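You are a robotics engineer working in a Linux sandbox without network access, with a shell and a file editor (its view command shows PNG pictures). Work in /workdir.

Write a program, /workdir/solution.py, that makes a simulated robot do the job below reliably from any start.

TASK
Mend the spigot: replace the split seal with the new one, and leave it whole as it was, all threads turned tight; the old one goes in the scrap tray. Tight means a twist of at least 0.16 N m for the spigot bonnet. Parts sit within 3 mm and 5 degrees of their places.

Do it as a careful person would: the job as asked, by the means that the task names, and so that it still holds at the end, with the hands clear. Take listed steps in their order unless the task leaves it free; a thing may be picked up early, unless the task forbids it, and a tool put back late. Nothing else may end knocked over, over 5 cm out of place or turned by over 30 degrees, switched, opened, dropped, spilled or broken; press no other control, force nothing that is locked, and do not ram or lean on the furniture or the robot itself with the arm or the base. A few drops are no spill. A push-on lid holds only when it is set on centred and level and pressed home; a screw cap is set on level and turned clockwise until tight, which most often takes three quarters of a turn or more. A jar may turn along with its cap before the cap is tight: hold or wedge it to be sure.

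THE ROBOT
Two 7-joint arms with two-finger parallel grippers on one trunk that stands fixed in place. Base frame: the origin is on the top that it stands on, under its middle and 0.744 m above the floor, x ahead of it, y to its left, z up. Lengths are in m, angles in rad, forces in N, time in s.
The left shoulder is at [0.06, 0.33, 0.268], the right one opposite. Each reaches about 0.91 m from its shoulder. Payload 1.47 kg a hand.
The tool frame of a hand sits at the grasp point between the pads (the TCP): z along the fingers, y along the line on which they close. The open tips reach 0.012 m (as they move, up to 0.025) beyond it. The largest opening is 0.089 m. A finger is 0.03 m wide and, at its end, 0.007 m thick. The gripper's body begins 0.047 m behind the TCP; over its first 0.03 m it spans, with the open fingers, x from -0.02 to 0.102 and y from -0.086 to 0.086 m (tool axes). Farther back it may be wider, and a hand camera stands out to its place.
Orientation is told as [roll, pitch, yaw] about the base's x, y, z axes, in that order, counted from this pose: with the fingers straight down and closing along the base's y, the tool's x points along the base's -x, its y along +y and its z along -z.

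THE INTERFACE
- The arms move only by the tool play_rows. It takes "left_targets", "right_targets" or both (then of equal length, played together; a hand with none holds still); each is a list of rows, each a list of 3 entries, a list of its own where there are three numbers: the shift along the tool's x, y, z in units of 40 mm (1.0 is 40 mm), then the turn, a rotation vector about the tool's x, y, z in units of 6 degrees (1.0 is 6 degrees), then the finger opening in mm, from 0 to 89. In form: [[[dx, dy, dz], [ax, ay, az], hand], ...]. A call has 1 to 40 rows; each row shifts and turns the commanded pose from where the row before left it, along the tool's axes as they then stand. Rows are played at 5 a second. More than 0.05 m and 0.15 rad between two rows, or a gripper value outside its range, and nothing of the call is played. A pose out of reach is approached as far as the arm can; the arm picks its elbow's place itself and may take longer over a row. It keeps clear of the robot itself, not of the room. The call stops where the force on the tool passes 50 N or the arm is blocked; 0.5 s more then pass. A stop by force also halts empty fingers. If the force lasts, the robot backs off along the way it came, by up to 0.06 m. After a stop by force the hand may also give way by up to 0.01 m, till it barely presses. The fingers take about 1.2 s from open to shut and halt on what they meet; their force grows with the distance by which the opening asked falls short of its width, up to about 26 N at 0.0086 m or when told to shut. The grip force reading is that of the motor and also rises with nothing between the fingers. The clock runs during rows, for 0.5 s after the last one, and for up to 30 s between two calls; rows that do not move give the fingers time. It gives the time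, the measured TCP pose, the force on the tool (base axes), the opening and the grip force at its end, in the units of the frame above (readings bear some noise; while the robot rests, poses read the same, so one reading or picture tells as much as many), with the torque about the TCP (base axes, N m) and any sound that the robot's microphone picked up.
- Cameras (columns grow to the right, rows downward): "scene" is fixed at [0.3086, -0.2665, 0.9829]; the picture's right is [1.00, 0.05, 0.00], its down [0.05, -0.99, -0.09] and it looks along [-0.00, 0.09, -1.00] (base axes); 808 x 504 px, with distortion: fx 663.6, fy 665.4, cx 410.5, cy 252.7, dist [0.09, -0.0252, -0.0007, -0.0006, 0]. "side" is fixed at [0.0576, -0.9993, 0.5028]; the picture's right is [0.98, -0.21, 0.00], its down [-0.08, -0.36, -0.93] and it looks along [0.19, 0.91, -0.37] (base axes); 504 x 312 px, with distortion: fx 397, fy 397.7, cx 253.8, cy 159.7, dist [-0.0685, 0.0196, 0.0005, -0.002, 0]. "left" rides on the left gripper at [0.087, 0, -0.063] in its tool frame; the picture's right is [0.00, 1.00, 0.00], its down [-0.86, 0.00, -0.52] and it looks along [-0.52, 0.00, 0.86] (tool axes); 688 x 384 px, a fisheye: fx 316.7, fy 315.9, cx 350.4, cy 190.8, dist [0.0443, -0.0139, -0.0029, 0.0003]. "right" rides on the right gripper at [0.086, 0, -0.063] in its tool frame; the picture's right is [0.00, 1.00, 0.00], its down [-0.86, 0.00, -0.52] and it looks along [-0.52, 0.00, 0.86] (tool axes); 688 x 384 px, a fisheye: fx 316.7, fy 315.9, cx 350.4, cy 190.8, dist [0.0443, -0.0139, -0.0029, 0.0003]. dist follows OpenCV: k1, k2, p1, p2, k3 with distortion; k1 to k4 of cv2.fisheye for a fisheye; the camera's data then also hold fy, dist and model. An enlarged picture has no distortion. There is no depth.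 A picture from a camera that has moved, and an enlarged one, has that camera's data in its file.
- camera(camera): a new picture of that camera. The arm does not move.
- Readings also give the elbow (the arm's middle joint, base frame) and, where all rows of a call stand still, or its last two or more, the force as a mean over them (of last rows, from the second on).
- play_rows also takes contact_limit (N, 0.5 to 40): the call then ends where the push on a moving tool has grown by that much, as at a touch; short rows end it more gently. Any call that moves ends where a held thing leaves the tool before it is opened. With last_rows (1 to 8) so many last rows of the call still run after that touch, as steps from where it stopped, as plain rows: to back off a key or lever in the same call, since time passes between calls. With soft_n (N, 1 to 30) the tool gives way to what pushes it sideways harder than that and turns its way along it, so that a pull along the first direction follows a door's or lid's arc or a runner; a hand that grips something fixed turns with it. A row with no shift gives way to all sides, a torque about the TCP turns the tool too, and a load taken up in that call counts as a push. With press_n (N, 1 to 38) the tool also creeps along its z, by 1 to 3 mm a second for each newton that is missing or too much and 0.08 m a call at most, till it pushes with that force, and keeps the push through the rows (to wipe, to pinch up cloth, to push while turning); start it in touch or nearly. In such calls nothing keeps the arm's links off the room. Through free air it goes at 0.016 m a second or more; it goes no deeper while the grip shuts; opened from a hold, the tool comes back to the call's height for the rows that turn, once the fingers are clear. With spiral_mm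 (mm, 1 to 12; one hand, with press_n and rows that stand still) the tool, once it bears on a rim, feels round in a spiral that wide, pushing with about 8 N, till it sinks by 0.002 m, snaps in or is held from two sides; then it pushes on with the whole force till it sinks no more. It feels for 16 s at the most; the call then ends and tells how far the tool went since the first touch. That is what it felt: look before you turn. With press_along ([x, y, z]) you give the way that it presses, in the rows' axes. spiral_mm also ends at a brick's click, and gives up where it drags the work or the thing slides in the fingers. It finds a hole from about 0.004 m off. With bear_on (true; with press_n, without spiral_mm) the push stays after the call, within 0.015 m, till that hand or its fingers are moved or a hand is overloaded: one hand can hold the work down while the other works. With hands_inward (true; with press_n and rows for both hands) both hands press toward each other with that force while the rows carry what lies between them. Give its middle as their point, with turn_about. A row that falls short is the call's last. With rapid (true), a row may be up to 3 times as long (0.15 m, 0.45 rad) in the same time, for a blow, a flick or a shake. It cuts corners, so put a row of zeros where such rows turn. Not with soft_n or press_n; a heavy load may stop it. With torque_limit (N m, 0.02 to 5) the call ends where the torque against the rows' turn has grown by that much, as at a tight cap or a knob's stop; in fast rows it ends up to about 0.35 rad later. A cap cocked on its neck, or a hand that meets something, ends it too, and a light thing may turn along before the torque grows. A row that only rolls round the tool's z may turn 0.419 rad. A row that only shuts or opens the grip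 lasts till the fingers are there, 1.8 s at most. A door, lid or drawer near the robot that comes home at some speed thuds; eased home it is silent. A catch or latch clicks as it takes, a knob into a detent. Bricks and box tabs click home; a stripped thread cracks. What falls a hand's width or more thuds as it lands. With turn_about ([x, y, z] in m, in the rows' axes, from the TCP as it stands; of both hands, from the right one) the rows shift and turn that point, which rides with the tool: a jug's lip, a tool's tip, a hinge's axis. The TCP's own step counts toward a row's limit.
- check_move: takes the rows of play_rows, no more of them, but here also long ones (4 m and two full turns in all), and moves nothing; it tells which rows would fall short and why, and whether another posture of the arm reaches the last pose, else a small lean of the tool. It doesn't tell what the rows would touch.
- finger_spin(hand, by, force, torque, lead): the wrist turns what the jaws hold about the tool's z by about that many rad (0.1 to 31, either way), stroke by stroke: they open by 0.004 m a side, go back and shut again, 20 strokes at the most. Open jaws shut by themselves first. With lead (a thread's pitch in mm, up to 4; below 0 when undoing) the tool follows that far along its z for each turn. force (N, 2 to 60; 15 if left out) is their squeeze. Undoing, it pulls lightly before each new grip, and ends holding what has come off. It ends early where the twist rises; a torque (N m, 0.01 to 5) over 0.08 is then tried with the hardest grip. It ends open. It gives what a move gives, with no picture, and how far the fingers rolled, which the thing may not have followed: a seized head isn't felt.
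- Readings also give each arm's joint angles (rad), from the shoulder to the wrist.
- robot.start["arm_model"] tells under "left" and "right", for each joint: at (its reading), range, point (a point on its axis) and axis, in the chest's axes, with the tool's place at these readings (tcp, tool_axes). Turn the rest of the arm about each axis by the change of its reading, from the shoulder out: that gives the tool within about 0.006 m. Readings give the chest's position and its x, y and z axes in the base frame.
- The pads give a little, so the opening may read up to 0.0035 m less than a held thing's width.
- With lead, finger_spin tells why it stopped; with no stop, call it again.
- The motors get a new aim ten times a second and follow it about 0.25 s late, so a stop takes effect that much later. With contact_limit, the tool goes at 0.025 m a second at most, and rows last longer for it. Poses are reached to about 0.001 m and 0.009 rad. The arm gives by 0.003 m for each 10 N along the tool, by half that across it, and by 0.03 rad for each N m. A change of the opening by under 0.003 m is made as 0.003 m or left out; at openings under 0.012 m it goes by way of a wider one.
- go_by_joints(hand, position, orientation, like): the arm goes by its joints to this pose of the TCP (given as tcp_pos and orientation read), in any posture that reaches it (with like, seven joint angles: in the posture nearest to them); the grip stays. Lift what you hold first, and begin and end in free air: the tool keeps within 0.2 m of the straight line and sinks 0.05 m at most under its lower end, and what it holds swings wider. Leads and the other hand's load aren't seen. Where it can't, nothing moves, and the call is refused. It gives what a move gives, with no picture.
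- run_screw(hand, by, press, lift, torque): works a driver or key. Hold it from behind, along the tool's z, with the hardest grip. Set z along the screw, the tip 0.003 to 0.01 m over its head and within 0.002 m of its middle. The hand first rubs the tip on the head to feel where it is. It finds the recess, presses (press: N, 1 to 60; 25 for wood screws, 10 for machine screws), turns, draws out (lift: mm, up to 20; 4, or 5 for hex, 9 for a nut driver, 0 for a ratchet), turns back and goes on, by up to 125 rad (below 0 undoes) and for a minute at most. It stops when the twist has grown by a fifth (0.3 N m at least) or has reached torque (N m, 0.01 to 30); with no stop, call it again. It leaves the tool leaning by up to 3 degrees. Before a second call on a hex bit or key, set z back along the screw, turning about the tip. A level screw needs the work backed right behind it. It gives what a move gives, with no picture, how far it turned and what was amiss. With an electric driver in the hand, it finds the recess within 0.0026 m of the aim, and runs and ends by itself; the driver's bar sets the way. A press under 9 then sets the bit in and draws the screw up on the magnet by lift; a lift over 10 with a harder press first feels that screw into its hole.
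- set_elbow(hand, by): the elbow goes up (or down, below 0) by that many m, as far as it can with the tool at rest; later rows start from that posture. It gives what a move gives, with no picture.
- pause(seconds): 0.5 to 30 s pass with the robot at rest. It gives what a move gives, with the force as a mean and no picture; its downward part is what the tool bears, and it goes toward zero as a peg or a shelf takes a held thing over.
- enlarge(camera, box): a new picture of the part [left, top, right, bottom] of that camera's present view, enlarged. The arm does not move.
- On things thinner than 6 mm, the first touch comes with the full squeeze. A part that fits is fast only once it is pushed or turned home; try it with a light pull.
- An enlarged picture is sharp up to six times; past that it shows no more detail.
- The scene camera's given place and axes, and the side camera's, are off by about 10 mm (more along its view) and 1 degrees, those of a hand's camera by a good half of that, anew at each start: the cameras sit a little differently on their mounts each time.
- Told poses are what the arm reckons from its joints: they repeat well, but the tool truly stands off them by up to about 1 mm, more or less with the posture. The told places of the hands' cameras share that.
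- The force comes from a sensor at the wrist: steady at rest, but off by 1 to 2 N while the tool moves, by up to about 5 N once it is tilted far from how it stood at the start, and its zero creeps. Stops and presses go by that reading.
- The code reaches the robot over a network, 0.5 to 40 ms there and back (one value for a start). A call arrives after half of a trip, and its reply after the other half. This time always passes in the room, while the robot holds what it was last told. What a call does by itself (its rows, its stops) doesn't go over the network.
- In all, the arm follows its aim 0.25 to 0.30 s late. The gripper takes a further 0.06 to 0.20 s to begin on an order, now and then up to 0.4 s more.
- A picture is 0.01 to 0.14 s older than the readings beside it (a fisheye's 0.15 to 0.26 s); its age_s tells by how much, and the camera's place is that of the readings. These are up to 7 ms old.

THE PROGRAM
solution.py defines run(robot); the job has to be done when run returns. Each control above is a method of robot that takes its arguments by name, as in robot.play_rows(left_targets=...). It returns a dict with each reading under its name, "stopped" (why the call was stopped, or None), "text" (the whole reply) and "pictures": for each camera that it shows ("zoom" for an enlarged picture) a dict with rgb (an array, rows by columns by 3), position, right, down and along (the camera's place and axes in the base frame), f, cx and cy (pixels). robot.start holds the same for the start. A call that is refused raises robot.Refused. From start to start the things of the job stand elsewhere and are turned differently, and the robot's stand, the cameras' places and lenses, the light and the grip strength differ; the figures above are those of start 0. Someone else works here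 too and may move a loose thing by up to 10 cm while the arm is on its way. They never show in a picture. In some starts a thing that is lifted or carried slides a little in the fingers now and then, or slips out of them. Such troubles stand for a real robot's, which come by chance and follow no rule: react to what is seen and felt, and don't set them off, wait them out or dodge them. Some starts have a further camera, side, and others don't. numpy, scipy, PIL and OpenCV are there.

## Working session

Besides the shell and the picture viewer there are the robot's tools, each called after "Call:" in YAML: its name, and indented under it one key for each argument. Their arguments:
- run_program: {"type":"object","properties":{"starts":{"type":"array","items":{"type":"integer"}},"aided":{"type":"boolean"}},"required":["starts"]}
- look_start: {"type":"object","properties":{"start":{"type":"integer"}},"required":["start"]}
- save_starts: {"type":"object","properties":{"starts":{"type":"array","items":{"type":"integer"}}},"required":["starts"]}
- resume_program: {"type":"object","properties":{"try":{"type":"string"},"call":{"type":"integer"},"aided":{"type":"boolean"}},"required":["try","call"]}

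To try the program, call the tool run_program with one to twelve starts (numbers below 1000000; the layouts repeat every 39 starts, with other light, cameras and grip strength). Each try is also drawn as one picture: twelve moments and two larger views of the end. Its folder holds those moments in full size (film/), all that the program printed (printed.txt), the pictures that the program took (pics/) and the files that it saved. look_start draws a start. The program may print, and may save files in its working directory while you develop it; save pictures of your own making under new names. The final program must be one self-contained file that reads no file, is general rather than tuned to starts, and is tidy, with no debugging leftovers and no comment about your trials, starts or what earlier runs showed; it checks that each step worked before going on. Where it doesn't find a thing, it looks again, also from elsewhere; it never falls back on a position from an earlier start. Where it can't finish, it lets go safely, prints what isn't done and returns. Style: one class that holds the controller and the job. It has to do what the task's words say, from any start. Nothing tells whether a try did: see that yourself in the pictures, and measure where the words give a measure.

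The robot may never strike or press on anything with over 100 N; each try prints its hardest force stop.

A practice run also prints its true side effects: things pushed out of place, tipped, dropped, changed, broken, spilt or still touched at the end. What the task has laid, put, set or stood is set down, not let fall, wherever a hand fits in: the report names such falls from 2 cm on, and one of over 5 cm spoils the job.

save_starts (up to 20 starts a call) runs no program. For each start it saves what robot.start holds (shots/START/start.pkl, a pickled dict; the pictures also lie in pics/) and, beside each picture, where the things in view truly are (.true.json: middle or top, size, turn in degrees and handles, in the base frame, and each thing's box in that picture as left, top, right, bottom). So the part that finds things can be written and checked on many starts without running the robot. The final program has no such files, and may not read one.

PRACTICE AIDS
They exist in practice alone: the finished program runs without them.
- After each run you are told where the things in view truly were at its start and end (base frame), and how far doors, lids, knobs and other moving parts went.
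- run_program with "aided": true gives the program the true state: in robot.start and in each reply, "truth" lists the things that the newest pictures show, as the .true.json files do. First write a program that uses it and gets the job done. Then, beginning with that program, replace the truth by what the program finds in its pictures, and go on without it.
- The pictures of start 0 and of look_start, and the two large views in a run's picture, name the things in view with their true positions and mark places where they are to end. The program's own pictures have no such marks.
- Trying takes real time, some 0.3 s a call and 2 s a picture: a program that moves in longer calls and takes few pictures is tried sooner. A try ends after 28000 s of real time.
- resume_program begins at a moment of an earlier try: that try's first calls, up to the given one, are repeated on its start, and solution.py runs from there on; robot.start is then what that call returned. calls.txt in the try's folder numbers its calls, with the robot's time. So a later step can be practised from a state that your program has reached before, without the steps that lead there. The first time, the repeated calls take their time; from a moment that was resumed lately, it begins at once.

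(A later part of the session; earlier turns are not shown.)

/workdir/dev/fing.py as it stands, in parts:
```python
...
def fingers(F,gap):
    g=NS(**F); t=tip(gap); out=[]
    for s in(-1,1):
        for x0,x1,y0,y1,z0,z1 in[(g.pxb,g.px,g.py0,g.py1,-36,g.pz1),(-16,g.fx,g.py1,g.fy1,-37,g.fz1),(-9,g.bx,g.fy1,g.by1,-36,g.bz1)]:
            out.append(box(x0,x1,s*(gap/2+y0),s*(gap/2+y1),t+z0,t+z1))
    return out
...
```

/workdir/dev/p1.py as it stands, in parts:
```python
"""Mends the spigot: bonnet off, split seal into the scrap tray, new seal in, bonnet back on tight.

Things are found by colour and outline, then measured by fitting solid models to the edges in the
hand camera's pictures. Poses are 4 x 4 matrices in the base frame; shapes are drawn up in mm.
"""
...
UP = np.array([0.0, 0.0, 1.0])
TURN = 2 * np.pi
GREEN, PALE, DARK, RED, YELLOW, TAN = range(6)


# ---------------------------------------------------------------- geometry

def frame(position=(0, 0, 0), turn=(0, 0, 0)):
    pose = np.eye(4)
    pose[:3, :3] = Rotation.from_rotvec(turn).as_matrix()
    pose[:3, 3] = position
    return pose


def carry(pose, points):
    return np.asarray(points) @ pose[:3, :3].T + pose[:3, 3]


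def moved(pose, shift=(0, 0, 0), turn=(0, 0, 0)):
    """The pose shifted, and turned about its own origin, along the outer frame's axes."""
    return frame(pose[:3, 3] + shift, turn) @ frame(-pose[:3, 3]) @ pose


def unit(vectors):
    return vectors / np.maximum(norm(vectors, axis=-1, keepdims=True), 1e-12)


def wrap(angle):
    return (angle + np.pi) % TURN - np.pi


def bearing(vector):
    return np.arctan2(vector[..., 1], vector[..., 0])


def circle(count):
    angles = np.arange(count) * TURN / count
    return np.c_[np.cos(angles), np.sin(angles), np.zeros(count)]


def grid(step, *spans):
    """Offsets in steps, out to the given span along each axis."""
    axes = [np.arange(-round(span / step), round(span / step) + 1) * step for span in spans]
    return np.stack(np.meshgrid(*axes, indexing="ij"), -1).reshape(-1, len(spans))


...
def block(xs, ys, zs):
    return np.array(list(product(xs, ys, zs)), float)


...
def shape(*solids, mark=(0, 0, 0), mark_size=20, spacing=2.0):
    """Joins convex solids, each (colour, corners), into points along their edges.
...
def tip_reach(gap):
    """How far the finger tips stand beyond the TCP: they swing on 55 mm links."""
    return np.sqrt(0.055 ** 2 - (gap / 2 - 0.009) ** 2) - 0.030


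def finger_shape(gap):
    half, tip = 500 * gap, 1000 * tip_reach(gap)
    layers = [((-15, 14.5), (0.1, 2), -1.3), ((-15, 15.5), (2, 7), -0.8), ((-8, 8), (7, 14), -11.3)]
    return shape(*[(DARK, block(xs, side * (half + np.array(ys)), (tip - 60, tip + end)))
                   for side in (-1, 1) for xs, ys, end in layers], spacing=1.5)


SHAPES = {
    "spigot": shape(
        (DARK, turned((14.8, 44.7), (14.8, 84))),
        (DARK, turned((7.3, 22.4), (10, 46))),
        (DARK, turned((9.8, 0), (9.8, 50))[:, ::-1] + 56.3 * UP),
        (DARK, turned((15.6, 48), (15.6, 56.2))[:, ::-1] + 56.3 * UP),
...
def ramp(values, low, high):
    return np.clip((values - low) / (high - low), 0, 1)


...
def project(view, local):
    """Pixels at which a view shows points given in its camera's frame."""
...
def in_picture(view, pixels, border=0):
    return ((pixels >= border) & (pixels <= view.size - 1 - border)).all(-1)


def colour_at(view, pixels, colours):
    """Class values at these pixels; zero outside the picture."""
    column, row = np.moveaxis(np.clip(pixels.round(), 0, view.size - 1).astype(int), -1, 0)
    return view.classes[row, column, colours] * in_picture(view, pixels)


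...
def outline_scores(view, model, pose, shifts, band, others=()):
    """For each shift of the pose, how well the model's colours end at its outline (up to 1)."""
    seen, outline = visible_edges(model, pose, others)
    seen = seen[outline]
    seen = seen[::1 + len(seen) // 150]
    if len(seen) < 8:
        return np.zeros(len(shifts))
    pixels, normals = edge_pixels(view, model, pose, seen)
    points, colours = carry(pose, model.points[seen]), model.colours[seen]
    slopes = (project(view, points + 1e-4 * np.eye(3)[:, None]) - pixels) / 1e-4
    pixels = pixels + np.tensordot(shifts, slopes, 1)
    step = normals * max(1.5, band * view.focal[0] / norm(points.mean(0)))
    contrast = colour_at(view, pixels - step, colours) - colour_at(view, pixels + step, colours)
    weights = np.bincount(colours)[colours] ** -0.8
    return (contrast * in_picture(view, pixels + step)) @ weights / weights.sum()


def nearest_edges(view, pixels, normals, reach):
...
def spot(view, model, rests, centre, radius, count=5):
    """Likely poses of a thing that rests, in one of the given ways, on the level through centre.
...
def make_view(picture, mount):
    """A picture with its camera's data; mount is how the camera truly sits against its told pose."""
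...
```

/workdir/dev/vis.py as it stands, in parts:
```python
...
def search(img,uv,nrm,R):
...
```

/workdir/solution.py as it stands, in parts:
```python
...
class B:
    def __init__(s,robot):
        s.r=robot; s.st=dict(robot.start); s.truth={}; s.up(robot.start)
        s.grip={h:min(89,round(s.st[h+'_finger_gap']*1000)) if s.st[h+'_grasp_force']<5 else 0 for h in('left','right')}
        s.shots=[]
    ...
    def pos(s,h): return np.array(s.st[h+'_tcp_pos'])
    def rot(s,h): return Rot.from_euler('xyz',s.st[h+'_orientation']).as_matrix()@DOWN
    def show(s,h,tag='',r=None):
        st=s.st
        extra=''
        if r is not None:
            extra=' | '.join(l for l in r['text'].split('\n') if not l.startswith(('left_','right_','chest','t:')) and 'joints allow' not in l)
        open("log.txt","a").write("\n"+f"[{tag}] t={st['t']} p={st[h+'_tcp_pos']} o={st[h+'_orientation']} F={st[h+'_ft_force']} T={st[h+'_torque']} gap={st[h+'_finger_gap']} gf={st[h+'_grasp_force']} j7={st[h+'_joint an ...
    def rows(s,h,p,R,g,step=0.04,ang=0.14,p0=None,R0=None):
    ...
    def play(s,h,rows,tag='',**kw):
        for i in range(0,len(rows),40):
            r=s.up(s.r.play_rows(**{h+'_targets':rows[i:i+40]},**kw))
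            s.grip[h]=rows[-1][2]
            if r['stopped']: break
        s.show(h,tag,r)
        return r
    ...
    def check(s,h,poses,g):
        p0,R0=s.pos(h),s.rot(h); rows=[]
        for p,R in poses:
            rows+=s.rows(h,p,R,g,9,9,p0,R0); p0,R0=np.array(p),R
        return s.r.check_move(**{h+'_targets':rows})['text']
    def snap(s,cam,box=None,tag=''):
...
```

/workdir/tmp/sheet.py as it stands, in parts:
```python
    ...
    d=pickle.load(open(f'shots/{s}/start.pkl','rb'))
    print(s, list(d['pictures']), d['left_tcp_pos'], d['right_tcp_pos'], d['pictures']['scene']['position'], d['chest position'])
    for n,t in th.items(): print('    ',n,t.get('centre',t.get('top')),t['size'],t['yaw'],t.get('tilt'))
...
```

```bash
cd /workdir && python - <<'E'
s=open('dev/p1.py').read()
s=s.replace("""    contrast = colour_at(view, pixels - step, colours) - colour_at(view, pixels + step, colours)
    weights = np.bincount(colours)[colours] ** -0.8
    return (contrast * in_picture(view, pixels + step)) @ weights / weights.sum()
""","""    contrast = colour_at(view, pixels - step, colours) - colour_at(view, pixels + step, colours)
    contrast *= 0.6 * in_picture(view, pixels + step) + 0.4 * colour_at(view, pixels + 2 * step, GREEN)
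    weights = np.bincount(colours)[colours] ** -0.8
    return contrast @ weights / weights.sum()
""")
s=s.replace("""GREEN, PALE, DARK, RED, YELLOW, TAN = range(6)
""","""GREEN, PALE, DARK, RED, YELLOW, TAN = range(6)

# Heights above the table (m): the spigot's rim, and the feet of the parts when they are home.
RIM, SEAL_HOME, BONNET_HOME = 0.084, 0.058, 0.073
THREAD_START = 0.079
TRAVEL = 0.175
PITCH = 0.002
TIGHT = 0.24  # N m, well over the 0.16 that the task asks for

# Height, radius, gripped width, and how far above the foot the finger tips stay (m).
SEAL = SimpleNamespace(height=0.043, radius=0.011, width=0.012, tips=0.0285)
PARTS = {"new seal": SEAL, "split seal": SEAL,
         "bonnet": SimpleNamespace(height=0.062, radius=0.020, width=0.040, tips=0.003)}
""")
open('dev/p1.py','w').write(s)
E
cat > dev/p2.py <<'E'

# ---------------------------------------------------------------- controller and job

class SpigotMender:
    """Drives one arm at a time. A step that goes wrong raises RuntimeError and is tried afresh.

    A stance is a tool pose as (x, y, z, swivel, lean about x, lean about y); the swivel is the
    hand's turn about the vertical, counted from the middle of the wrist's range.
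    """

    def __init__(self, robot):
        self.robot = robot
        self.readings = dict(robot.start)
        self.shoulders = {hand: np.add(arm["point"][1], robot.start["chest position"])
                          for hand, arm in robot.start["arm_model"].items() if hand in ("left", "right")}
        self.mounts = {}
        self.hand, self.flipped, self.aim, self.opening = None, False, None, None
        self.table = 0.0
        self.poses = {}
        self.held, self.in_hand = None, None
        self.cells, self.bare, self.room = None, None, None
        self.lever_heading, self.undone, self.done_up = None, 0.0, 0.0

    # ------------------------------------------------------------ talking to the robot

    def call(self, control, **arguments):
        try:
            reply = getattr(self.robot, control)(**arguments)
        except self.robot.Refused as refusal:
            raise RuntimeError(f"{control} was refused: {refusal}") from None
        self.readings.update(reply)
        return reply

    def read(self, reading):
        return np.array(self.readings[f"{self.hand}_{reading}"])

    def tool(self):
        turn = Rotation.from_euler("xyz", self.read("orientation")).as_rotvec()
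        return frame(self.read("tcp_pos"), turn) @ np.diag([-1, 1, -1, 1])

    def rows(self, poses):
        steps = inv([self.aim, *poses[:-1]]) @ poses
        turns = Rotation.from_matrix(steps[:, :3, :3]).as_rotvec(degrees=True)
        return {f"{self.hand}_targets": [[(step[:3, 3] / 0.04).tolist(), (turn / 6).tolist(), 1000 * self.opening]
                                         for step, turn in zip(steps, turns)]}

    def play(self, poses, **options):
        """Moves through the poses and comes to rest. Returns whether a limit in options ended it."""
        for first in range(0, len(poses), 38):
            part = list(poses[first:first + 38])
            reply = self.call("play_rows", **self.rows(part + 2 * part[-1:]), **options)
            stopped = reply["stopped"] or ("out of reach" if "out of reach" in reply["text"] else "")
            self.aim = self.tool() if stopped else part[-1]
            if self.held and self.read("finger_gap") < 0.6 * PARTS[self.held].width:
                name, self.held = self.held, None
                self.poses[name] = frame([*self.aim[:2, 3], self.table])
                raise RuntimeError(f"the {name} slipped out of the fingers")
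            if stopped:
                if options and "asked" in stopped:
                    return True
                raise RuntimeError(stopped)
        return False

    def line(self, goal, step=0.02, **options):
        """Moves straight to a nearby pose, by this many metres a row."""
        shift = goal[:3, 3] - self.aim[:3, 3]
        turn = Rotation.from_matrix(goal[:3, :3] @ self.aim[:3, :3].T).as_rotvec()
        count = int(max(norm(shift) / step, norm(turn) / 0.12)) + 1
        return self.play([moved(self.aim, shift * i / count, turn * i / count)
                          for i in range(1, count + 1)], **options)

    def set_fingers(self, opening):
        if opening != self.opening:
            self.opening = opening
            self.play([self.aim])

    def reachable_rows(self, poses):
        """How many of the poses the arm can go through, one after the other, from where it is."""
        short = re.search(r"fall short: rows? (\d+)", self.call("check_move", **self.rows(poses))["text"])
        return int(short.group(1)) - 1 if short else len(poses)

    # ------------------------------------------------------------ choosing poses and ways

    def poses_of(self, stances):
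        stances = np.atleast_2d(stances)
        headings = bearing(stances[:, :3] - self.shoulders[self.hand]) + stances[:, 3] + np.pi * self.flipped
        leans = Rotation.from_rotvec(np.c_[stances[:, 4:], np.zeros(len(stances))])
        poses = np.tile(np.eye(4), (len(stances), 1, 1))
        poses[:, :3, :3] = (leans * Rotation.from_rotvec(np.outer(headings, UP))).as_matrix() * [1, -1, -1]
        poses[:, :3, 3] = stances[:, :3]
        return poses

    def stances_of(self, poses):
        poses = np.reshape(poses, (-1, 4, 4))
        leans = unit(np.cross(-UP, poses[:, :3, 2])) * np.arccos(np.clip(-poses[:, 2, 2:3], -1, 1))
        headings = bearing(Rotation.from_rotvec(-leans).apply(poses[:, :3, 0]))
        swivels = headings - bearing(poses[:, :3, 3] - self.shoulders[self.hand]) - np.pi * self.flipped
        return np.c_[poses[:, :3, 3], wrap(swivels), leans[:, :2]]

    def hand_balls(self):
        """The hand, its camera and what it holds as balls (x, y, z, radius) in the tool frame."""
        gap = PARTS[self.held].width if self.held else self.opening
        half, tip = gap / 2, tip_reach(gap)
        side = [(0.009, half + 0.004, tip - 0.006, 0.007), (-0.009, half + 0.004, tip - 0.006, 0.007),
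                (0, half + 0.006, tip - 0.028, 0.017), (0, half + 0.014, -0.028, 0.017),
                (0, 0.045 + half / 2, -0.06, 0.02), (0, 0.02, -0.1, 0.034)]
        balls = side + [(x, -y, z, r) for x, y, z, r in side]
        balls += [(0.085, 0, -0.067, 0.02), (0.058, 0, -0.095, 0.016),
                  (0, 0, -0.135, 0.04), (0, 0, -0.19, 0.04), (0, 0, -0.25, 0.042)]
        if self.held:
            part = PARTS[self.held]
            balls.append((*carry(self.in_hand, 0.011 * UP), part.radius + 0.003))
        return np.array(balls)

    def posts(self, ignore=()):
        """The robot's stand and the known things as upright cylinders (x, y, radius, height)."""
        posts = [(*shoulder[:2], 0.078, 0.4) for shoulder in self.shoulders.values()]
        posts += [(0, 0, 0.055, 0.16), (-0.03, 0, 0.035, 1.0)]
        for name, pose in self.poses.items():
            if name in ignore or name == self.held:
                continue
            if name == "spigot":
                spots = [(0, 0, 0.015), (0.03, 0, 0.012), (0.06, 0, 0.017), (0.058, 0.02, 0.01), (0.058, -0.02, 0.01)]
                posts += [(*carry(pose, (x, y, 0))[:2], r, RIM) for x, y, r in spots["neck" in ignore:]]
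            elif name == "tray":
                posts += [(*p[:2], 0.032, 0.022) for p in carry(pose, block((-0.018, 0.018), (-0.028, 0.028), [0]))]
            else:
                part = PARTS[name]
                ends = carry(pose, np.outer([0.011, part.height - 0.008], UP))
                posts += [(*p[:2], part.radius, max(p[2] - self.table + 0.008, 2 * part.radius)) for p in ends]
        return np.array(posts)

    def clearance(self, poses, ignore=()):
        """Least distance of the hand from the posts, and from what may stand on unseen table."""
        balls, posts = self.hand_balls(), self.posts(ignore)
        points = np.einsum("nij,mj->nmi", poses[:, :3, :3], balls[:, :3]) + poses[:, None, :3, 3]
        heights = points[..., 2] - self.table
        beside = norm(points[..., None, :2] - posts[:, :2], axis=-1) - posts[:, 2]
        above = heights[..., None] - posts[:, 3]
        gaps = np.where((beside > 0) & (above > 0), np.hypot(beside, above), np.maximum(beside, above)).min(-1)
        gaps = np.minimum(gaps, np.where(balls[:, 2] < -0.02, heights, 1.0))
        slope = (2 * self.look_up(self.room, points) + heights) / 5 ** 0.5  # as steep as a leaning board
        gaps = np.minimum(gaps, np.maximum(slope, heights - 0.27))
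        return (gaps - balls[:, 3]).min(1)

    def strain(self, poses, ignore=()):
        """How awkward each pose is: about 1 where the hand would touch or the arm fall short."""
        poses = np.reshape(poses, (-1, 4, 4))
        along = poses[:, :3, 2]
        wrist = poses[:, :3, 3] - 0.247 * along - self.shoulders[self.hand]
        outward = unit(wrist - along * (wrist * along).sum(1, keepdims=True))
        stretch = norm(wrist + (0.076 if self.flipped else -0.076) * outward, axis=1)
        swivel = abs(self.stances_of(poses)[:, 3])
        cramp = stretch - 0.5 if self.flipped else 0.26 - norm(wrist[:, :2], axis=1)
        excesses = [1 - self.clearance(poses, ignore) / 0.025, (stretch - 0.605) / 0.04, cramp / 0.03,
                    (swivel - (1.9 if self.flipped else 2.4)) / 0.45]
        return (np.maximum(excesses, 0) ** 2).sum(0)

    def ways(self, start, goal):
        """Lists of stances to pass on the way, the plainest first."""
        yield []
        lowest = self.table + TRAVEL
        detours = [0 * UP, *0.05 * circle(8), *0.11 * circle(8), *0.2 * circle(8)]
        for level in (lowest, max(lowest, start[2], goal[2]), lowest + 0.14):
            a, b = (np.r_[stance[:2], max(stance[2], level), stance[3:]] for stance in (start, goal))
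            yield [a, b]
            for detour in detours:
                hub = (a[:3] + b[:3]) / 2 + detour
                yield [a, np.r_[hub, a[3:]], np.r_[hub, b[3:]], b]

    def travel(self, goal, then=()):
        """Goes through free air to the goal, if the poses in then can follow. Returns whether it did."""
        start, end = self.stances_of([self.aim, goal])
        bearable = max(0.4, self.strain([self.aim, goal]).max() + 0.05)
        paths = []
        for way in self.ways(start, end):
            legs = [np.linspace(a, b, int(max(norm(b[:3] - a[:3]) / 0.035, self.angle(a, b) / 0.125)) + 2)[1:]
                    for a, b in zip([start, *way], [*way, end])]
            path = self.poses_of(np.vstack(legs))
            excess = max(0.0, self.strain(path).max() - bearable)
            paths.append((excess + len(path) / 300, path))
            if excess == 0 and len(paths) <= 2:
                break
        for _, path in sorted(paths, key=lambda pair: pair[0])[:3]:
            trial = [*path[::-(1 + len(path) // 36)][::-1], *then]
            if self.reachable_rows(trial) == len(trial):
                self.play(path)
                self.aim[:3, 3] += 0.3 * (self.read("tcp_pos") - self.aim[:3, 3])
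                return True
        return False

    def angle(self, a, b):
        """Upper bound on how fast the tool turns between two stances, as an angle for the whole leg."""
        headings = np.unwrap(bearing(np.linspace(a[:3], b[:3], 21) - self.shoulders[self.hand]))
        return abs(20 * np.diff(headings) + b[3] - a[3]).max() + norm(b[4:] - a[4:])

    def approach(self, goals, costs=0.0, lift=0.0, ignore=()):
        """Goes to lift above the easiest of the goal poses that the arm can reach; returns that goal."""
        goals = np.array(goals)
        above = frame(lift * UP) @ goals
        stances = self.stances_of(goals)
        costs = costs + np.maximum(self.strain(goals, ignore), self.strain(above, ignore))
        costs += 0.02 * abs(stances[:, 3] - self.stances_of(self.aim)[0, 3])
        for _ in range(min(10, len(goals))):
            best = costs.argmin()
            if self.clearance(goals[[best]], ignore)[0] > -0.015 and self.travel(above[best], [goals[best]]):
                return goals[best]
            costs += np.exp(-norm((stances - stances[best]) / [0.03, 0.03, 0.03, 0.5, 0.15, 0.15], axis=1))
            costs[best] = np.inf
        raise RuntimeError("the arm finds no free way to the place")

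    def rise(self, height=TRAVEL):
        """Lifts the tool straight up to this height above the table, or as far as the arm goes."""
        lift = self.table + height - self.aim[2, 3]
        if lift > 0.002:
            path = [moved(self.aim, z * UP) for z in np.linspace(0, lift, int(lift / 0.015) + 2)[1:]]
            self.play(path[:self.reachable_rows(path)])

    # ------------------------------------------------------------ choosing the arm

    def select(self, hand, flipped=False):
        self.hand, self.flipped = hand, flipped
        self.aim, self.opening = self.tool(), float(np.clip(self.read("finger_gap"), 0, 0.089))

    def take_posture(self, radius, azimuth, joints):
        self.rise(0.38)
        place = self.shoulders[self.hand][:2] + radius * np.array([np.cos(azimuth), np.sin(azimuth)])
        pose = self.poses_of([*place, 0.39, 0, 0, 0])[0] @ np.diag([-1, 1, -1, 1])
        self.call("go_by_joints", hand=self.hand, position=pose[:3, 3].tolist(), like=joints,
                  orientation=Rotation.from_matrix(pose[:3, :3]).as_euler("xyz").tolist())
        self.aim = self.tool()

    def choose_arm(self, points):
        """Readies the arm and wrist posture that work best at the points, and parks the other arm.

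        Returns whether that was a change. A flipped wrist reaches close to the arm's own base.
        """
        before = self.hand, self.flipped, self.opening
        costs = {}
        for self.hand, self.flipped, self.opening in product(self.shoulders, (False, True), [0.04]):
            effort = 0.0
            for point in points:
                poses, leans = self.poses_over(point, 0.0)
                effort += (self.strain(poses, [*PARTS, "neck", "tray"]) + 6 * leans).min()
            costs[self.hand, self.flipped] = effort + 0.9 * self.flipped - 0.8 * (before[:2] == (self.hand, self.flipped))
        self.hand, self.flipped, self.opening = before
        hand, flipped = min(costs, key=costs.get)
        if (hand, flipped) == before[:2]:
            return False
        other = "left" if hand == "right" else "right"
        self.select(other)
        if min(norm((point - self.shoulders[other])[:2]) for point in points) < 0.4:
            self.take_posture(0.52, 1.41 * np.sign(self.shoulders[other][1]), [1.6, -0.2, -3.0, 1.3, 0, 1.64, 0])
        elif min(norm((point - self.aim[:3, 3])[:2]) for point in points) < 0.65:
            self.take_posture(0.32, 0.0, [0, -0.5, 0, 2.0, 0, 1.64, 0])
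        self.select(hand, flipped)
        if flipped:
            self.take_posture(0.28, 0.0, [0, 0, 0, 1.6, 3.0, -1.54, 0])
        elif abs(self.read("joint angles")[[2, 4]]).max() > 2:
            self.take_posture(0.32, 0.0, [0, -0.5, 0, 2.0, 0, 1.64, 0])
        return True

    # ------------------------------------------------------------ looking

    def look(self, point=None, width=0.0, camera=None):
        """A new view, by default from the working hand; enlarged to a width about a point, if given."""
        camera = camera or self.hand
        if point is None:
            picture = self.call("camera", camera=camera)["pictures"][camera]
        else:
            lens = self.lenses[camera]
            local = carry(inv(self.tool() @ lens.on_tool), point)
            half = np.clip(0.5 * width * lens.focal[0] / norm(local), 70, lens.size[1] / 2)
            middle = np.clip(project(lens, local), half, lens.size - half)
            box = np.r_[middle - half, middle + half].round().astype(int).tolist()
            picture = self.call("enlarge", camera=camera, box=box)["pictures"]["zoom"]
        view = make_view(picture, self.mounts.get(camera, np.eye(4)))
        view.fingers = []
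        if camera == self.hand:
            view.fingers = [(finger_shape(self.read("finger_gap")), self.tool())]
            view.on_tool = inv(self.tool()) @ view.pose
            if point is None:
                self.lenses[camera] = view
                self.chart(view)
        return view

    def chart(self, view):
        """Notes where the view shows bare table, and how far each place is from unknown things."""
        pixels = project(view, carry(inv(view.pose), self.cells))
        self.bare |= (colour_at(view, pixels, GREEN) > 0.6) & (unit(view.pose[:3, 3] - self.cells)[..., 2] > 0.45)
        known = self.bare.copy()
        discs = [(shoulder, 0.115) for shoulder in self.shoulders.values()] + [(0 * UP, 0.08)]
        for name, pose in self.poses.items():
            discs.append((carry(pose, (0.027 * (name == "spigot"), 0, 0)), 0.035 if name in PARTS else 0.085))
        for centre, radius in discs:
            known |= norm(self.cells[..., :2] - centre[:2], axis=-1) < radius
        known = cv2.medianBlur(known.astype(np.uint8), 5)
        self.room = 0.005 * (distance_transform_edt(known) - distance_transform_edt(1 - known))

    def look_up(self, chart, points):
        indices = (points[..., :2] - self.cells[0, 0, :2]) / 0.005
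        return map_coordinates(chart, np.moveaxis(indices, -1, 0), order=1, mode="nearest")

    def poses_over(self, point, distance):
        """Tool poses that point at a place from this distance, and how much each leans."""
        leans = [(0, 0), *0.17 * circle(8)[:, :2], *0.35 * circle(12)[:, :2], *0.52 * circle(12)[:, :2]]
        stances = np.array([[*point, swivel, *lean] for swivel in np.linspace(-2.8, 2.8, 17) for lean in leans])
        return self.poses_of(stances) @ frame(-distance * UP), norm(stances[:, 4:], axis=1)

    def hover(self, point, distance, unlike=()):
        """Brings the hand over a place, if it can with a swivel unlike the given ones. Returns its swivel."""
        poses, leans = self.poses_over(point, distance)
        swivels = self.stances_of(poses)[:, 3]
        costs = 2 * leans + sum(0.5 * np.exp(-abs(wrap(swivels - other))) for other in unlike)
        return self.stances_of(self.approach(poses, costs))[0, 3]

    def in_front(self, view, name):
        """What may hide the named thing in a view, as (model, pose in the camera's frame)."""
        things = [(SHAPES["spigot"], self.poses["spigot"])] + view.fingers
        if self.held not in (None, name):
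            things.append((SHAPES[self.held], self.tool() @ self.in_hand))
        return [(model, inv(view.pose) @ pose) for model, pose in things]

    def measure(self, name, view, pose, spread, axes=np.eye(4)):
        """Refines a pose by shifts and turns along the given axes. Returns it and how well it fits."""
        model, others, to_camera = SHAPES[name], self.in_front(view, name), inv(view.pose)

        def place(x):
            return moved(pose, axes[:3, :3] @ x[:3], axes[:3, :3] @ x[3:])

        x, share = fit_edges([view], lambda x, _: [(model, to_camera @ place(x), 1)] + [(*o, 0) for o in others],
                             np.maximum(spread, 1e-6))
        colours = outline_scores(view, model, to_camera @ place(x), np.zeros((1, 3)), 0.0012, others)[0]
        return place(x), share * float(ramp(colours, 0, 0.2))

    def spot_spigot(self, view, centre, radius):
        """The spigot's rough pose, by its red lever on a dark body over a pale plate; or None."""
        rests = [frame(BONNET_HOME * UP, angle * UP) for angle in np.arange(6) * np.pi / 6]
        levers = []
        for _, pose in spot(view, SHAPES["bonnet"], rests, centre, radius, 12):
            if all(norm(pose[:3, 3] - other[:3, 3]) > 0.02 for other in levers):
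                levers.append(pose)
        shifts, to_camera = grid(0.002, 0.004, 0.004, 0), inv(view.pose)
        best, found = 0.22, None
        for lever, angle in product(levers[:5], np.arange(48) * TURN / 48):
            pose = frame(lever[:3, 3] - BONNET_HOME * UP, angle * UP)
            scores = outline_scores(view, SHAPES["spigot"], to_camera @ pose, shifts @ view.pose[:3, :3], 0.003,
                                    [(SHAPES["bonnet"], to_camera @ lever)])
            if scores.max() > best:
                best, found = scores.max(), moved(pose, shifts[scores.argmax()])
        return found

    def first_views(self):
        """Views in which to seek the spigot: those of the start, then new ones with the arms swung about."""
        for camera in ("scene", "left", "right", "side"):
            if camera in self.robot.start["pictures"]:
                yield make_view(self.robot.start["pictures"][camera], np.eye(4))
        for azimuth, hand in product((0.0, 0.9, -0.7), self.shoulders):
            self.select(hand)
            side = np.sign(self.shoulders[hand][1])
            self.take_posture(0.32, azimuth * side, [-azimuth, -0.5, 0, 2.0, 0, 1.64, 0])
            for camera in ("scene", hand):
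                yield make_view(self.call("camera", camera=camera)["pictures"][camera], np.eye(4))

    def find_spigot(self):
        for view in self.first_views():
            pose = self.spot_spigot(view, np.array([0.2, 0, self.table]), 1.2)
            if pose is not None:
                break
        else:
            raise RuntimeError("no camera shows the spigot")
        self.hand = None
        self.poses = {"spigot": pose, "bonnet": moved(pose, BONNET_HOME * UP)}
        self.cells = (pose[:3, 3] + grid(0.005, 0.6, 0.6, 0)).reshape(241, 241, 3)
        self.bare = np.zeros(self.cells.shape[:2], bool)
        for name in ("tray", "new seal"):
            found = spot(view, SHAPES[name], self.rests(name), pose[:3, 3], 0.3, 30 if name in PARTS else 3)
            if found and found[0][0] > 0.2:
                self.poses[name] = found[0][1]
        self.chart(view)

    def calibrate_on_fingers(self):
        """A first measure of how the hand camera sits, from where it shows the fingers."""
        self.look()
        view = self.look(self.aim[:3, 3], 0.13)
        (model, tool), shifts = view.fingers[0], grid(0.0015, 0.015, 0.015, 0.021)
        pose = inv(view.told) @ tool
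        pose = moved(pose, shifts[outline_scores(view, model, pose, shifts, 0.001).argmax()])
        x, share = fit_edges([view], lambda x, _: [(model, moved(pose, x), 1)], [0.005] * 3)
        if share > 0.4:
            self.mounts[self.hand] = inv(view.told) @ tool @ inv(moved(pose, x))

    def measure_spigot(self):
        """Fits the spigot, and with it the hand camera's mount, to close views from several sides."""
        self.set_fingers(0.056)
        centre = self.poses["spigot"][:3, 3]
        self.hover(centre + 0.1 * UP, 0.19)
        self.calibrate_on_fingers()
        capped = self.on_spigot("bonnet")
        if self.lever_heading is None:
            pose = self.spot_spigot(self.look(), centre, 0.1)
            if pose is None:
                raise RuntimeError("the hand camera does not show the spigot")
            self.poses.update(spigot=pose, bonnet=moved(pose, BONNET_HOME * UP))
        spigot, bonnet = self.poses["spigot"], self.poses["bonnet"]
        views, swivels = [], []
        for _ in range(3):
            swivels.append(self.hover(spigot[:3, 3] + 0.1 * UP, 0.09, swivels))
            self.look()
            views.append(self.look(spigot[:3, 3] + 0.1 * UP, 0.21))

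        def place(x):
            return moved(spigot, x[6:9], x[9] * UP), moved(bonnet, x[6:9], (x[9] + x[10]) * UP)

        def arrange(x, view):
            to_camera = inv(view.pose @ frame(x[:3], x[3:6]))
            things = [*zip([SHAPES["spigot"], SHAPES["bonnet"]][:1 + capped], place(x)), *view.fingers]
            return [(model, to_camera @ pose, 1) for model, pose in things]

        x, share = fit_edges(views, arrange, [0.003] * 3 + [0.01] * 6 + [0.1, 0.05],
                             (0.008, 0.006, 0.004, 0.003, 0.002, 0.001, 0.0007, 0.0007))
        if share < 0.5:
            raise RuntimeError("the spigot's edges do not fit its model")
        self.mounts[self.hand] = inv(views[0].told) @ views[0].pose @ frame(x[:3], x[3:6])
        self.poses["spigot"] = place(x)[0]
        self.table = self.cells[..., 2] = self.poses["spigot"][2, 3]
        if capped:
            self.poses["bonnet"] = place(x)[1]
        if self.lever_heading is None:
            self.lever_heading = bearing(self.poses["bonnet"][:3, 0])

    def on_spigot(self, name):
        offset = self.poses[name][:3, 3] - self.poses["spigot"][:3, 3]
        return bool(norm(offset[:2]) < 0.012 and offset[2] > 0.04)

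    def in_tray(self, point):
        return "tray" in self.poses and bool((abs(carry(inv(self.poses["tray"]), point)[:2]) < (0.04, 0.05)).all())

    def floor(self, point):
        """Height of the table, or of the tray's floor or the spigot's plate, under a point."""
        x, y, _ = carry(inv(self.poses["spigot"]), point)
        return self.table + 0.004 * (self.in_tray(point) or (-0.03 < x < 0.085 and abs(y) < 0.044))

    def rests(self, name, fallen=False):
        """The ways in which a thing can stand, or lie, on a level top."""
        if not fallen:
            angles = {"tray": np.arange(12) * np.pi / 12, "bonnet": np.arange(16) * TURN / 16}.get(name, [0.0])
            return [frame(turn=angle * UP) for angle in angles]
        if name == "bonnet":
            sides = [frame(height * UP, (0, tilt, 0)) @ frame(turn=roll * UP)
                     for height, tilt in ((0.02, np.pi / 2), (0.026, 1.95)) for roll in (0, np.pi / 2)]
        else:
            sides = [frame(0.0095 * UP, (0, 1.505, 0))]
        return [frame(turn=angle * UP) @ side for angle in np.arange(24) * TURN / 24 for side in sides]

    def sightings(self, name, view, centre, radius):
        """Poses (with how well they fit, the best first) at which a view shows a loose thing."""
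        found = []
        for fallen in (False, True)[:1 + (name in PARTS)]:
            level = np.r_[centre[:2], self.table if name == "tray" else self.floor(centre)]
            guesses = spot(view, SHAPES[name], self.rests(name, fallen), level, radius,
                           4 if fallen or name != "new seal" else 16)
            for _, pose in guesses[:4]:
                if name in PARTS:
                    pose = moved(pose, (self.floor(carry(pose, 0.012 * UP)) - level[2]) * UP)
                pose, fit = self.measure(name, view, pose, [0.005, 0.005, 0, 0, 0, 0.2 * (fallen or "seal" not in name)])
                found.append((fit, pose))
            if found and max(fit for fit, _ in found) > 0.75:
                break
        return sorted(found, key=lambda pair: -pair[0])

    def sight(self, name, view, centre, radius, least=0.6):
        """Notes the thing's pose if the view shows it near a place. Returns whether it does."""
        found = self.sightings(name, view, centre, radius)
        if found and found[0][0] > least:
            self.poses[name] = found[0][1]
        return bool(found and found[0][0] > least)

    def locate(self, name):
        """Finds a loose thing anew: where it was last seen, then from higher up, then all around."""
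        spigot = self.poses["spigot"][:3, 3]
        last = np.r_[self.poses.get(name, self.poses["spigot"])[:2, 3], self.table]
        around = [p for p in spigot + 0.17 * circle(6) if self.look_up(self.room, p[None])[0] > 0]
        swivels = []
        for point, height in [(last, 0.2), (last, 0.3), (spigot, 0.3)] + [(p, 0.3) for p in around]:
            try:
                swivels.append(self.hover(point, height, swivels[-2:]))
            except RuntimeError:
                if self.held is None and name == "tray" and self.opening == 0:
                    raise
                continue
            if self.sight(name, self.look(), point, 0.3):
                return
        raise RuntimeError(f"the {name} is nowhere to be seen")

    # ------------------------------------------------------------ picking and placing

    def grips(self, name, leans):
        """Tool poses that take the part as it stands or lies, the hand leaning about its closing line."""
        pose, part = self.poses[name], PARTS[name]
        poses, used = [], []
        for heading, lean in product(np.arange(48) * TURN / 48, leans):
            turn = frame(turn=heading * UP) @ np.diag([1, -1, -1, 1]) @ frame(turn=(0, lean, 0))
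            tips = carry(pose, (part.tips + 0.016 * abs(np.sin(lean))) * UP)
            poses.append(moved(turn, tips) @ frame(-tip_reach(part.width) * UP))
            used.append(lean)
        return np.array(poses), np.array(used)

    def lower(self, goal):
        if self.line(goal, 0.005, contact_limit=6):
            raise RuntimeError("the hand touched something on its way down")

    def close_on(self, name):
        self.set_fingers(0.0)
        if abs(self.read("finger_gap") - PARTS[name].width) > 0.004:
            raise RuntimeError(f"the fingers did not close on the {name}")
        self.held, self.in_hand = name, inv(self.tool()) @ self.poses[name]
        self.in_hand[1, 3] = 0.0

    def release(self):
        """Opens the fingers just clear of the part, where it is."""
        if self.held:
            self.poses[self.held], self.held = self.tool() @ self.in_hand, None
        self.set_fingers(round(float(self.read("finger_gap")) + 0.016, 3))

    def pick_up(self, name, extra_cost=lambda goals: 0.0):
        """Takes a loose part, checking from just above it and again around it that it is still there."""
        part = PARTS[name]
        self.set_fingers(part.width + 0.02)
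        goals, leans = self.grips(name, np.radians([0, 8, -8, 15, -15, 22, -22]))
        goal = self.approach(goals, 3 * abs(leans) + extra_cost(goals), part.height - part.tips + 0.02, [name])
        for last in (False, True):
            before = self.poses[name][:3, 3]
            if not self.sight(name, self.look(before + 0.02 * UP, 0.11), before, 0.03, 0.5):
                raise RuntimeError(f"the {name} is no longer where it was")
            shift = self.poses[name][:3, 3] - before
            if norm(shift) > (0.004 if last else 0.012):
                raise RuntimeError(f"the {name} has moved")
            goal = moved(goal, shift)
            if not last or norm(shift) > 0.001:
                self.lower(goal)
        self.close_on(name)
        self.rise()

    def check_hold(self):
        """Looks how the part now sits in the fingers, since it may have slid."""
        tool = self.tool()
        pose = tool @ self.in_hand
        view = self.look(carry(pose, 0.015 * UP), 0.1)
        shifts = grid(0.001, 0.008, 0, 0.012) @ tool[:3, :3].T
        scores = outline_scores(view, SHAPES[self.held], inv(view.pose) @ pose, shifts @ view.pose[:3, :3], 0.001,
                                self.in_front(view, self.held))
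        pose = moved(pose, shifts[(scores - 5 * norm(shifts, axis=1)).argmax()])
        pose, fit = self.measure(self.held, view, pose, [0.001, 0.0003, 0.002, 0, 0.05, 0], tool)
        return inv(tool) @ pose, fit

    def holds_at(self, point, headings=np.arange(48) * TURN / 48):
        """Tool poses that stand the held part upright on a point, turned to these headings."""
        return np.array([frame(point, heading * UP) for heading in headings]) @ inv(self.in_hand)

    def set_down(self, goal):
        """Lowers the held part till it touches, lets go and lifts the hand."""
        self.lower(moved(goal, 0.012 * UP))
        if not self.line(moved(goal, -0.008 * UP), 0.001, contact_limit=3):
            raise RuntimeError(f"the {self.held} met nothing to stand on")
        self.release()
        self.rise()

    def free_spots(self):
        """Places on the bare table near the spigot with room around them, the best first."""
        points = self.cells[::3, ::3].reshape(-1, 3)
        points = points[norm(points - self.poses["spigot"][:3, 3], axis=1) < 0.35]
        posts = self.posts()
        space = np.minimum(self.look_up(0.005 * distance_transform_edt(self.bare), points),
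                           (norm(points[:, None, :2] - posts[:, :2], axis=2) - posts[:, 2]).min(1))
        points, space = points[space > 0.03], space[space > 0.03]
        costs = norm(points - self.poses["spigot"][:3, 3], axis=1) + 12 * np.maximum(0.075 - space, 0)
        for swivel in np.linspace(-1.9, 1.9, 5):
            stances = np.c_[points + 0.027 * UP, np.tile([swivel, 0, 0], (len(points), 1))]
            costs += 0.2 * np.minimum(self.strain(self.poses_of(stances)), 1.5)
        return points[np.argsort(costs)]

    def put_on_table(self):
        """Stands the held part on a spot that the hand camera shows to be bare."""
        tried = []
        for point in self.free_spots():
            if len(tried) == 6 or any(norm(point - other) < 0.04 for other in tried):
                continue
            tried.append(point)
            goal = self.approach(self.holds_at(point), lift=0.09)
            view = self.look()
            pixels = project(view, carry(inv(view.pose), point + grid(0.004, 0.024, 0.024, 0)))
            if colour_at(view, pixels, GREEN).mean() > 0.85:
                return self.set_down(goal)
        raise RuntimeError(f"there is no free place for the {self.held}")

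    # ------------------------------------------------------------ working at the spigot

    def swivel_range(self):
        """The swivels between which the open hand can turn where it is."""
        stance, ends = self.stances_of(self.aim)[0], []
        opening, self.opening = self.opening, 0.058
        for way in (-1, 1):
            swivels = np.arange(stance[3], way * 2.6, way * 0.15)
            poses = self.poses_of([np.r_[stance[:3], swivel, stance[4:]] for swivel in [stance[3], *swivels]])
            count = self.reachable_rows(poses)
            ends.append(swivels[max(0, count - 3)] if len(swivels) else stance[3])
        self.opening = opening
        return ends

    def spin(self, angle, step=0.35, **options):
        """Turns the hand about the spigot's axis, anticlockwise; a held bonnet follows its thread."""
        count = int(abs(angle) / step) + 1
        axis = frame(self.poses["spigot"][:3, 3])
        lead = PITCH / TURN * UP * (self.held is not None)
        return self.play([axis @ frame(lead * a, a * UP) @ inv(axis) @ self.aim
                          for a in np.linspace(0, angle, count + 1)[1:]], **options)

    def centre_hand(self, lift=0.0):
        """Sets the hand upright on the spigot's axis again."""
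        stance = self.stances_of(self.aim)[0]
        self.line(self.poses_of([*self.poses["spigot"][:2, 3], stance[2] + lift, stance[3], 0, 0])[0])

    def reach_for(self, name):
        """Puts the open fingers around a part that is on the spigot."""
        part = PARTS[name]
        self.set_fingers(part.width + 0.016)
        self.lower(self.approach(self.grips(name, [0.0])[0], 0.0, part.height - part.tips + 0.015, [*PARTS, "neck"]))

    def unscrew(self):
        self.reach_for("bonnet")
        low, high = self.swivel_range()
        while self.undone < 8 * TURN and high - low > 0.25:
            self.spin(low - self.stances_of(self.aim)[0, 3])
            self.close_on("bonnet")
            self.spin(high - low)
            self.undone += high - low
            if not self.line(moved(self.aim, 0.008 * UP), 0.001, contact_limit=7):
                return
            self.release()
            self.centre_hand()
        raise RuntimeError("the bonnet does not come off its thread")

    def take_off_bonnet(self):
        self.unscrew()
        self.rise()
        self.check_hold()
        self.put_on_table()
        self.poses["split seal"] = moved(self.poses["spigot"], SEAL_HOME * UP)

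    def scrap_split_seal(self):
        name = "split seal"
        self.reach_for(name)
        self.close_on(name)
        self.line(moved(self.aim, 0.034 * UP), 0.002)
        self.rise()
        self.check_hold()
        self.locate("tray")
        spots = carry(self.poses["tray"], grid(0.012, 0.012, 0.024, 0) + 0.004 * UP)
        goals = np.vstack([self.holds_at(point) for point in spots])
        costs = 10 * norm(goals[:, :2, 3] - self.poses["tray"][:2, 3], axis=1)
        self.set_down(self.approach(goals, costs, 0.04, ["tray"]))
        self.locate(name)
        if not self.in_tray(carry(self.poses[name], 0.02 * UP)):
            raise RuntimeError("the split seal is not in the tray")

    def seat_new_seal(self):
        name = "new seal"
        self.locate(name)
        self.pick_up(name)
        home = self.poses["spigot"][:3, 3] + SEAL_HOME * UP
        goal = self.approach(self.holds_at(home), lift=0.06, ignore=["neck"])
        self.check_hold()
        self.lower(moved(goal, 0.031 * UP))
        for z in np.arange(0.028, -0.005, -0.002):
            self.line(moved(goal, z * UP), 0.0021)
        self.release()
        self.line(moved(self.aim, 0.025 * UP))
        self.set_fingers(0.0)
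        self.centre_hand()
        self.line(moved(self.aim, -0.02 * UP), 0.001, contact_limit=4)
        for _ in range(5):
            self.line(moved(self.aim, -0.002 * UP), 0.0021)
        self.rise()
        self.set_fingers(0.056)
        self.look(home + 0.03 * UP, 0.1)

    def screw_on_bonnet(self):
        name = "bonnet"
        self.locate(name)
        start = frame(self.poses["spigot"][:3, 3] + THREAD_START * UP, self.lever_heading * UP)
        self.pick_up(name, lambda goals: self.strain(start @ inv(self.poses[name]) @ goals, [*PARTS, "neck"]))
        goal = self.approach([start @ inv(self.in_hand)], lift=0.05, ignore=[*PARTS, "neck"])
        self.check_hold()
        self.lower(moved(goal, 0.026 * UP))
        self.line(moved(goal, -0.006 * UP), 0.001, contact_limit=6)
        low, high = self.swivel_range()
        self.line(moved(self.aim, -0.0015 * UP))
        while self.done_up < 8 * TURN:
            before = self.stances_of(self.aim)[0, 3]
            tight = self.spin(low - before, 0.35 if self.done_up + before - low < 2.7 * TURN else 0.06, torque_limit=TIGHT)
            self.done_up += before - self.stances_of(self.aim)[0, 3]
            if tight:
                break
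            self.release()
            self.centre_hand()
            self.spin(high - self.stances_of(self.aim)[0, 3])
            self.close_on(name)
        for _ in range(8):
            self.spin(-0.03)
            if self.read("torque")[2] > TIGHT:
                break
        self.release()
        self.rise(0.2)
        self.look(start[:3, 3], 0.15)

    def survey(self):
        if "spigot" not in self.poses or self.lever_heading is None:
            self.find_spigot()
        for _ in range(2):
            heights = {"spigot": 0.1, "new seal": 0.054, "tray": 0.06}
            points = [self.poses[name][:3, 3] + height * UP for name, height in heights.items() if name in self.poses]
            if not self.choose_arm(points + 2 * points[:1]):
                return
            self.measure_spigot()
            self.locate("new seal")

    def recover(self):
        """Leaves the hand empty and above the work."""
        if self.hand:
            self.rise()

    def run(self):
        steps = [("find the spigot", self.survey), ("take the bonnet off", self.take_off_bonnet),
                 ("put the split seal in the scrap tray", self.scrap_split_seal),
                 ("seat the new seal", self.seat_new_seal), ("screw the bonnet on tight", self.screw_on_bonnet)]
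        for index, (_, step) in enumerate(steps):
            try:
                step()
            except RuntimeError as trouble:
                print(trouble)
                self.recover()
                print("Not done: " + "; ".join(what for what, _ in steps[index:]))
                return
        print("The spigot is mended.")


def run(robot):
    SpigotMender(robot).run()
E
sed -i 's/        self.mounts = {}/        self.mounts, self.lenses = {}, {}/' dev/p2.py
cat > dev/dbg.py <<'E'


# ===== debug wrapper
import time, traceback, pickle, functools
np.set_printoptions(precision=4, suppress=True, linewidth=220)
LOG = []
def log(*a):
    open("log.txt", "a").write(" ".join(str(x) for x in a) + "\n")
def mm(v): return (np.asarray(v) * 1000).round(1)
_fit = fit_edges
def fit_edges(views, arrange, spread, *a):
    x, share = _fit(views, arrange, spread, *a)
    if len(x) != 6: log("      fit", mm(x), round(share, 2))
    return x, share
class Dbg(SpigotMender):
    truth = {}; n = 0; views = []
    def call(self, control, **kw):
        try: r = super().call(control, **kw)
        except RuntimeError as e:
            log("   REFUSED", e); raise
        Dbg.n += 1
        for t in r.get("truth") or []: self.truth[t["name"]] = dict(t, at=r.get("t"))
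        h = self.hand
        if control == "check_move":
            if "short" in r["text"]: log(f"   #{self.n} check", re.sub(r"(\d+), [\d, ]+", r"\1.. ", r["text"], 1)[:170])
        elif control not in ("camera", "enlarge"):
            opt = {k: v for k, v in kw.items() if "targets" not in k and k not in ("hand", "position", "orientation")}
            st = self.stances_of(self.tool())[0]
            extra = " | ".join(l for l in r["text"].split("\n") if not l.startswith(("left_", "right_", "chest", "t:")) and "joints allow" not in l)
            log(f"   #{self.n} t={r['t']} n={len(kw.get(h + '_targets', []))} {opt or ''} xy={mm(st[:2])} h={mm(st[2] - self.table)} sw={st[3]:.2f} ln={norm(st[4:]):.2f} F={r[h + '_ft_force']} Tz={r[h + '_torque'][2]} gap={mm(r[h + '_finger_gap'])} gf={r[h + '_grasp_force']} {extra[:150]}")
        else:
            self.pic = next(iter(r["pictures"].values()))
        return r
    def tru(self, name):
        t = self.truth.get({"bonnet": "spigot bonnet", "tray": "scrap tray"}.get(name, name))
        return t if t and t["at"] == self.readings["t"] else None
    def err(self, name, pose):
        t = self.tru(name)
        if not t: return ""
        c = carry(pose, (PARTS[name].height / 2 if name in PARTS else 0.011) * UP)
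        return f"ERR {mm(c - t.get('centre', t.get('top')))} yaw {np.degrees(wrap(bearing(pose[:3, 0]) - np.radians(t['yaw']))):.0f} truetilt {t.get('tilt')}"
    def look(self, *a, **k):
        v = super().look(*a, **k)
        self.views.append(dict(n=self.n, pic={k: x for k, x in self.pic.items() if k != "rgb"}, tool=self.tool(), gap=float(self.read("finger_gap")), mount=inv(v.told) @ v.pose,
                               poses=dict(self.poses), held=self.held, in_hand=self.in_hand, table=self.table, hand=self.hand, truth={k: t for k, t in self.truth.items() if t["at"] == self.readings["t"]}))
        return v
    def sightings(self, name, view, centre, radius):
        t0 = time.time(); f = super().sightings(name, view, centre, radius)
        log(f"   #{self.n} sight {name} r={radius}", [round(a, 2) for a, _ in f], *((mm(f[0][1][:3, 3]), "tilt", round(np.degrees(np.arccos(np.clip(f[0][1][2, 2], -1, 1)))), self.err(name, f[0][1])) if f else (self.tru(name),)), f"{time.time() - t0:.1f}s")
        return f
    def check_hold(self):
        before = self.in_hand; out = super().check_hold(); p = out[0] if isinstance(out, tuple) else self.in_hand
        log(f"   #{self.n} hold {self.held} was", mm(before[:3, 3]), self.err(self.held, self.tool() @ before), "now", mm(p[:3, 3]), "tilt", np.degrees(p[0, 2]).round(1), out[1] if isinstance(out, tuple) else out, self.err(self.held, self.tool() @ p))
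        return out
    def measure_spigot(self):
        super().measure_spigot()
        log("   spigot", mm(self.poses["spigot"][:3, 3]), self.err("bonnet", self.poses["bonnet"]), "mount", mm(self.mounts[self.hand][:3, 3]), self.hand, self.flipped)
def traced(name):
    def f(self, *a, **k):
        log(name, *[x for x in a if isinstance(x, str)])
        try: out = getattr(SpigotMender, name)(self, *a, **k)
        except RuntimeError as e:
            log("!!", name, e); raise
        if out is not None and name in ("swivel_range", "choose_arm", "find_on_spigot"): log("   ->", out)
        return out
    return f
for _n in "survey choose_arm locate pick_up set_down put_on_table swivel_range unscrew take_off_bonnet scrap_split_seal seat_new_seal screw_on_bonnet recover press_seal_home tighten stand_up find_on_spigot insert".split():
    if hasattr(SpigotMender, _n): setattr(Dbg, _n, traced(_n))
def run(robot):
    m = Dbg(robot)
    for t in robot.start.get("truth") or []: m.truth[t["name"]] = dict(t, at=0.0)
    try: m.run()
    except Exception:
        log(traceback.format_exc()); print(traceback.format_exc()[-600:])
    pickle.dump(dict(views=m.views, bare=m.bare, room=m.room, origin=None if m.cells is None else m.cells[0, 0], poses=m.poses), open("dbg.pkl", "wb"))
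E
cat > dev/mk.sh <<'E'
#!/bin/sh
cd /workdir; if [ "$1" = final ]; then cat dev/p1.py dev/p2.py > solution.py; else cat dev/p1.py dev/p2.py dev/dbg.py $1 > solution.py; fi; python -c "import ast;ast.parse(open('solution.py').read())" && python -m pyflakes solution.py 2>/dev/null; wc -l solution.py
E
chmod +x dev/mk.sh; dev/mk.sh; python -c "
import pickle; print(pickle.load(open('shots/0/start.pkl','rb'))['arm_model'].keys())"
```

```text
1168 solution.py
dict_keys(['left', 'right'])
```

Call:
run_program:
  starts: [22]
  aided: true

```text
start 22: the program ran to its end; ended at 293 s after 180 calls; force stops 0; side effects: none; picture: runs/016_start22/film.png
truly, at the start (base frame, m): new seal middle [0.203, -0.098, 0.016], turned 17.0 degrees; spigot bonnet middle [0.26, -0.17, 0.098], turned -86.0 degrees; scrap tray top [0.177, -0.01, -0.001], turned 83.0 degrees; leaflet middle [0.555, -0.125, 0.127], turned -85.0 degrees; portion ring middle [0.41, 0.131, 0.002], turned -86.0 degrees; pump plunger middle [0.474, 0.221, 0.047], turned -86.0 degrees; scrap tray middle [0.177, -0.01, 0.006], turned -97.0 degrees; collar nut middle [0.374, 0.209, 0.006], turned -86.0 degrees
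truly, at the end (base frame, m): new seal middle [0.26, -0.17, 0.074], turned 8.0 degrees; spigot bonnet middle [0.26, -0.17, 0.098], turned -80.0 degrees; split seal middle [0.174, -0.009, 0.02], turned 106.0 degrees; scrap tray top [0.177, -0.01, -0.001], turned 83.0 degrees; scrap tray middle [0.177, -0.01, 0.006], turned -97.0 degrees; leaflet middle [0.555, -0.125, 0.127], turned -85.0 degrees; portion ring middle [0.41, 0.131, 0.002], turned -86.0 degrees; pump head middle [0.276, 0.182, 0.01], turned 4.0 degrees; letter tile middle [0.22, 0.695, 0.002], turned -84.0 degrees; collar nut middle [0.374, 0.209, 0.006], turned -86.0 degrees; letter tile middle [0.293, 0.7, 0.002], turned -81.0 degrees
The spigot is mended.
```

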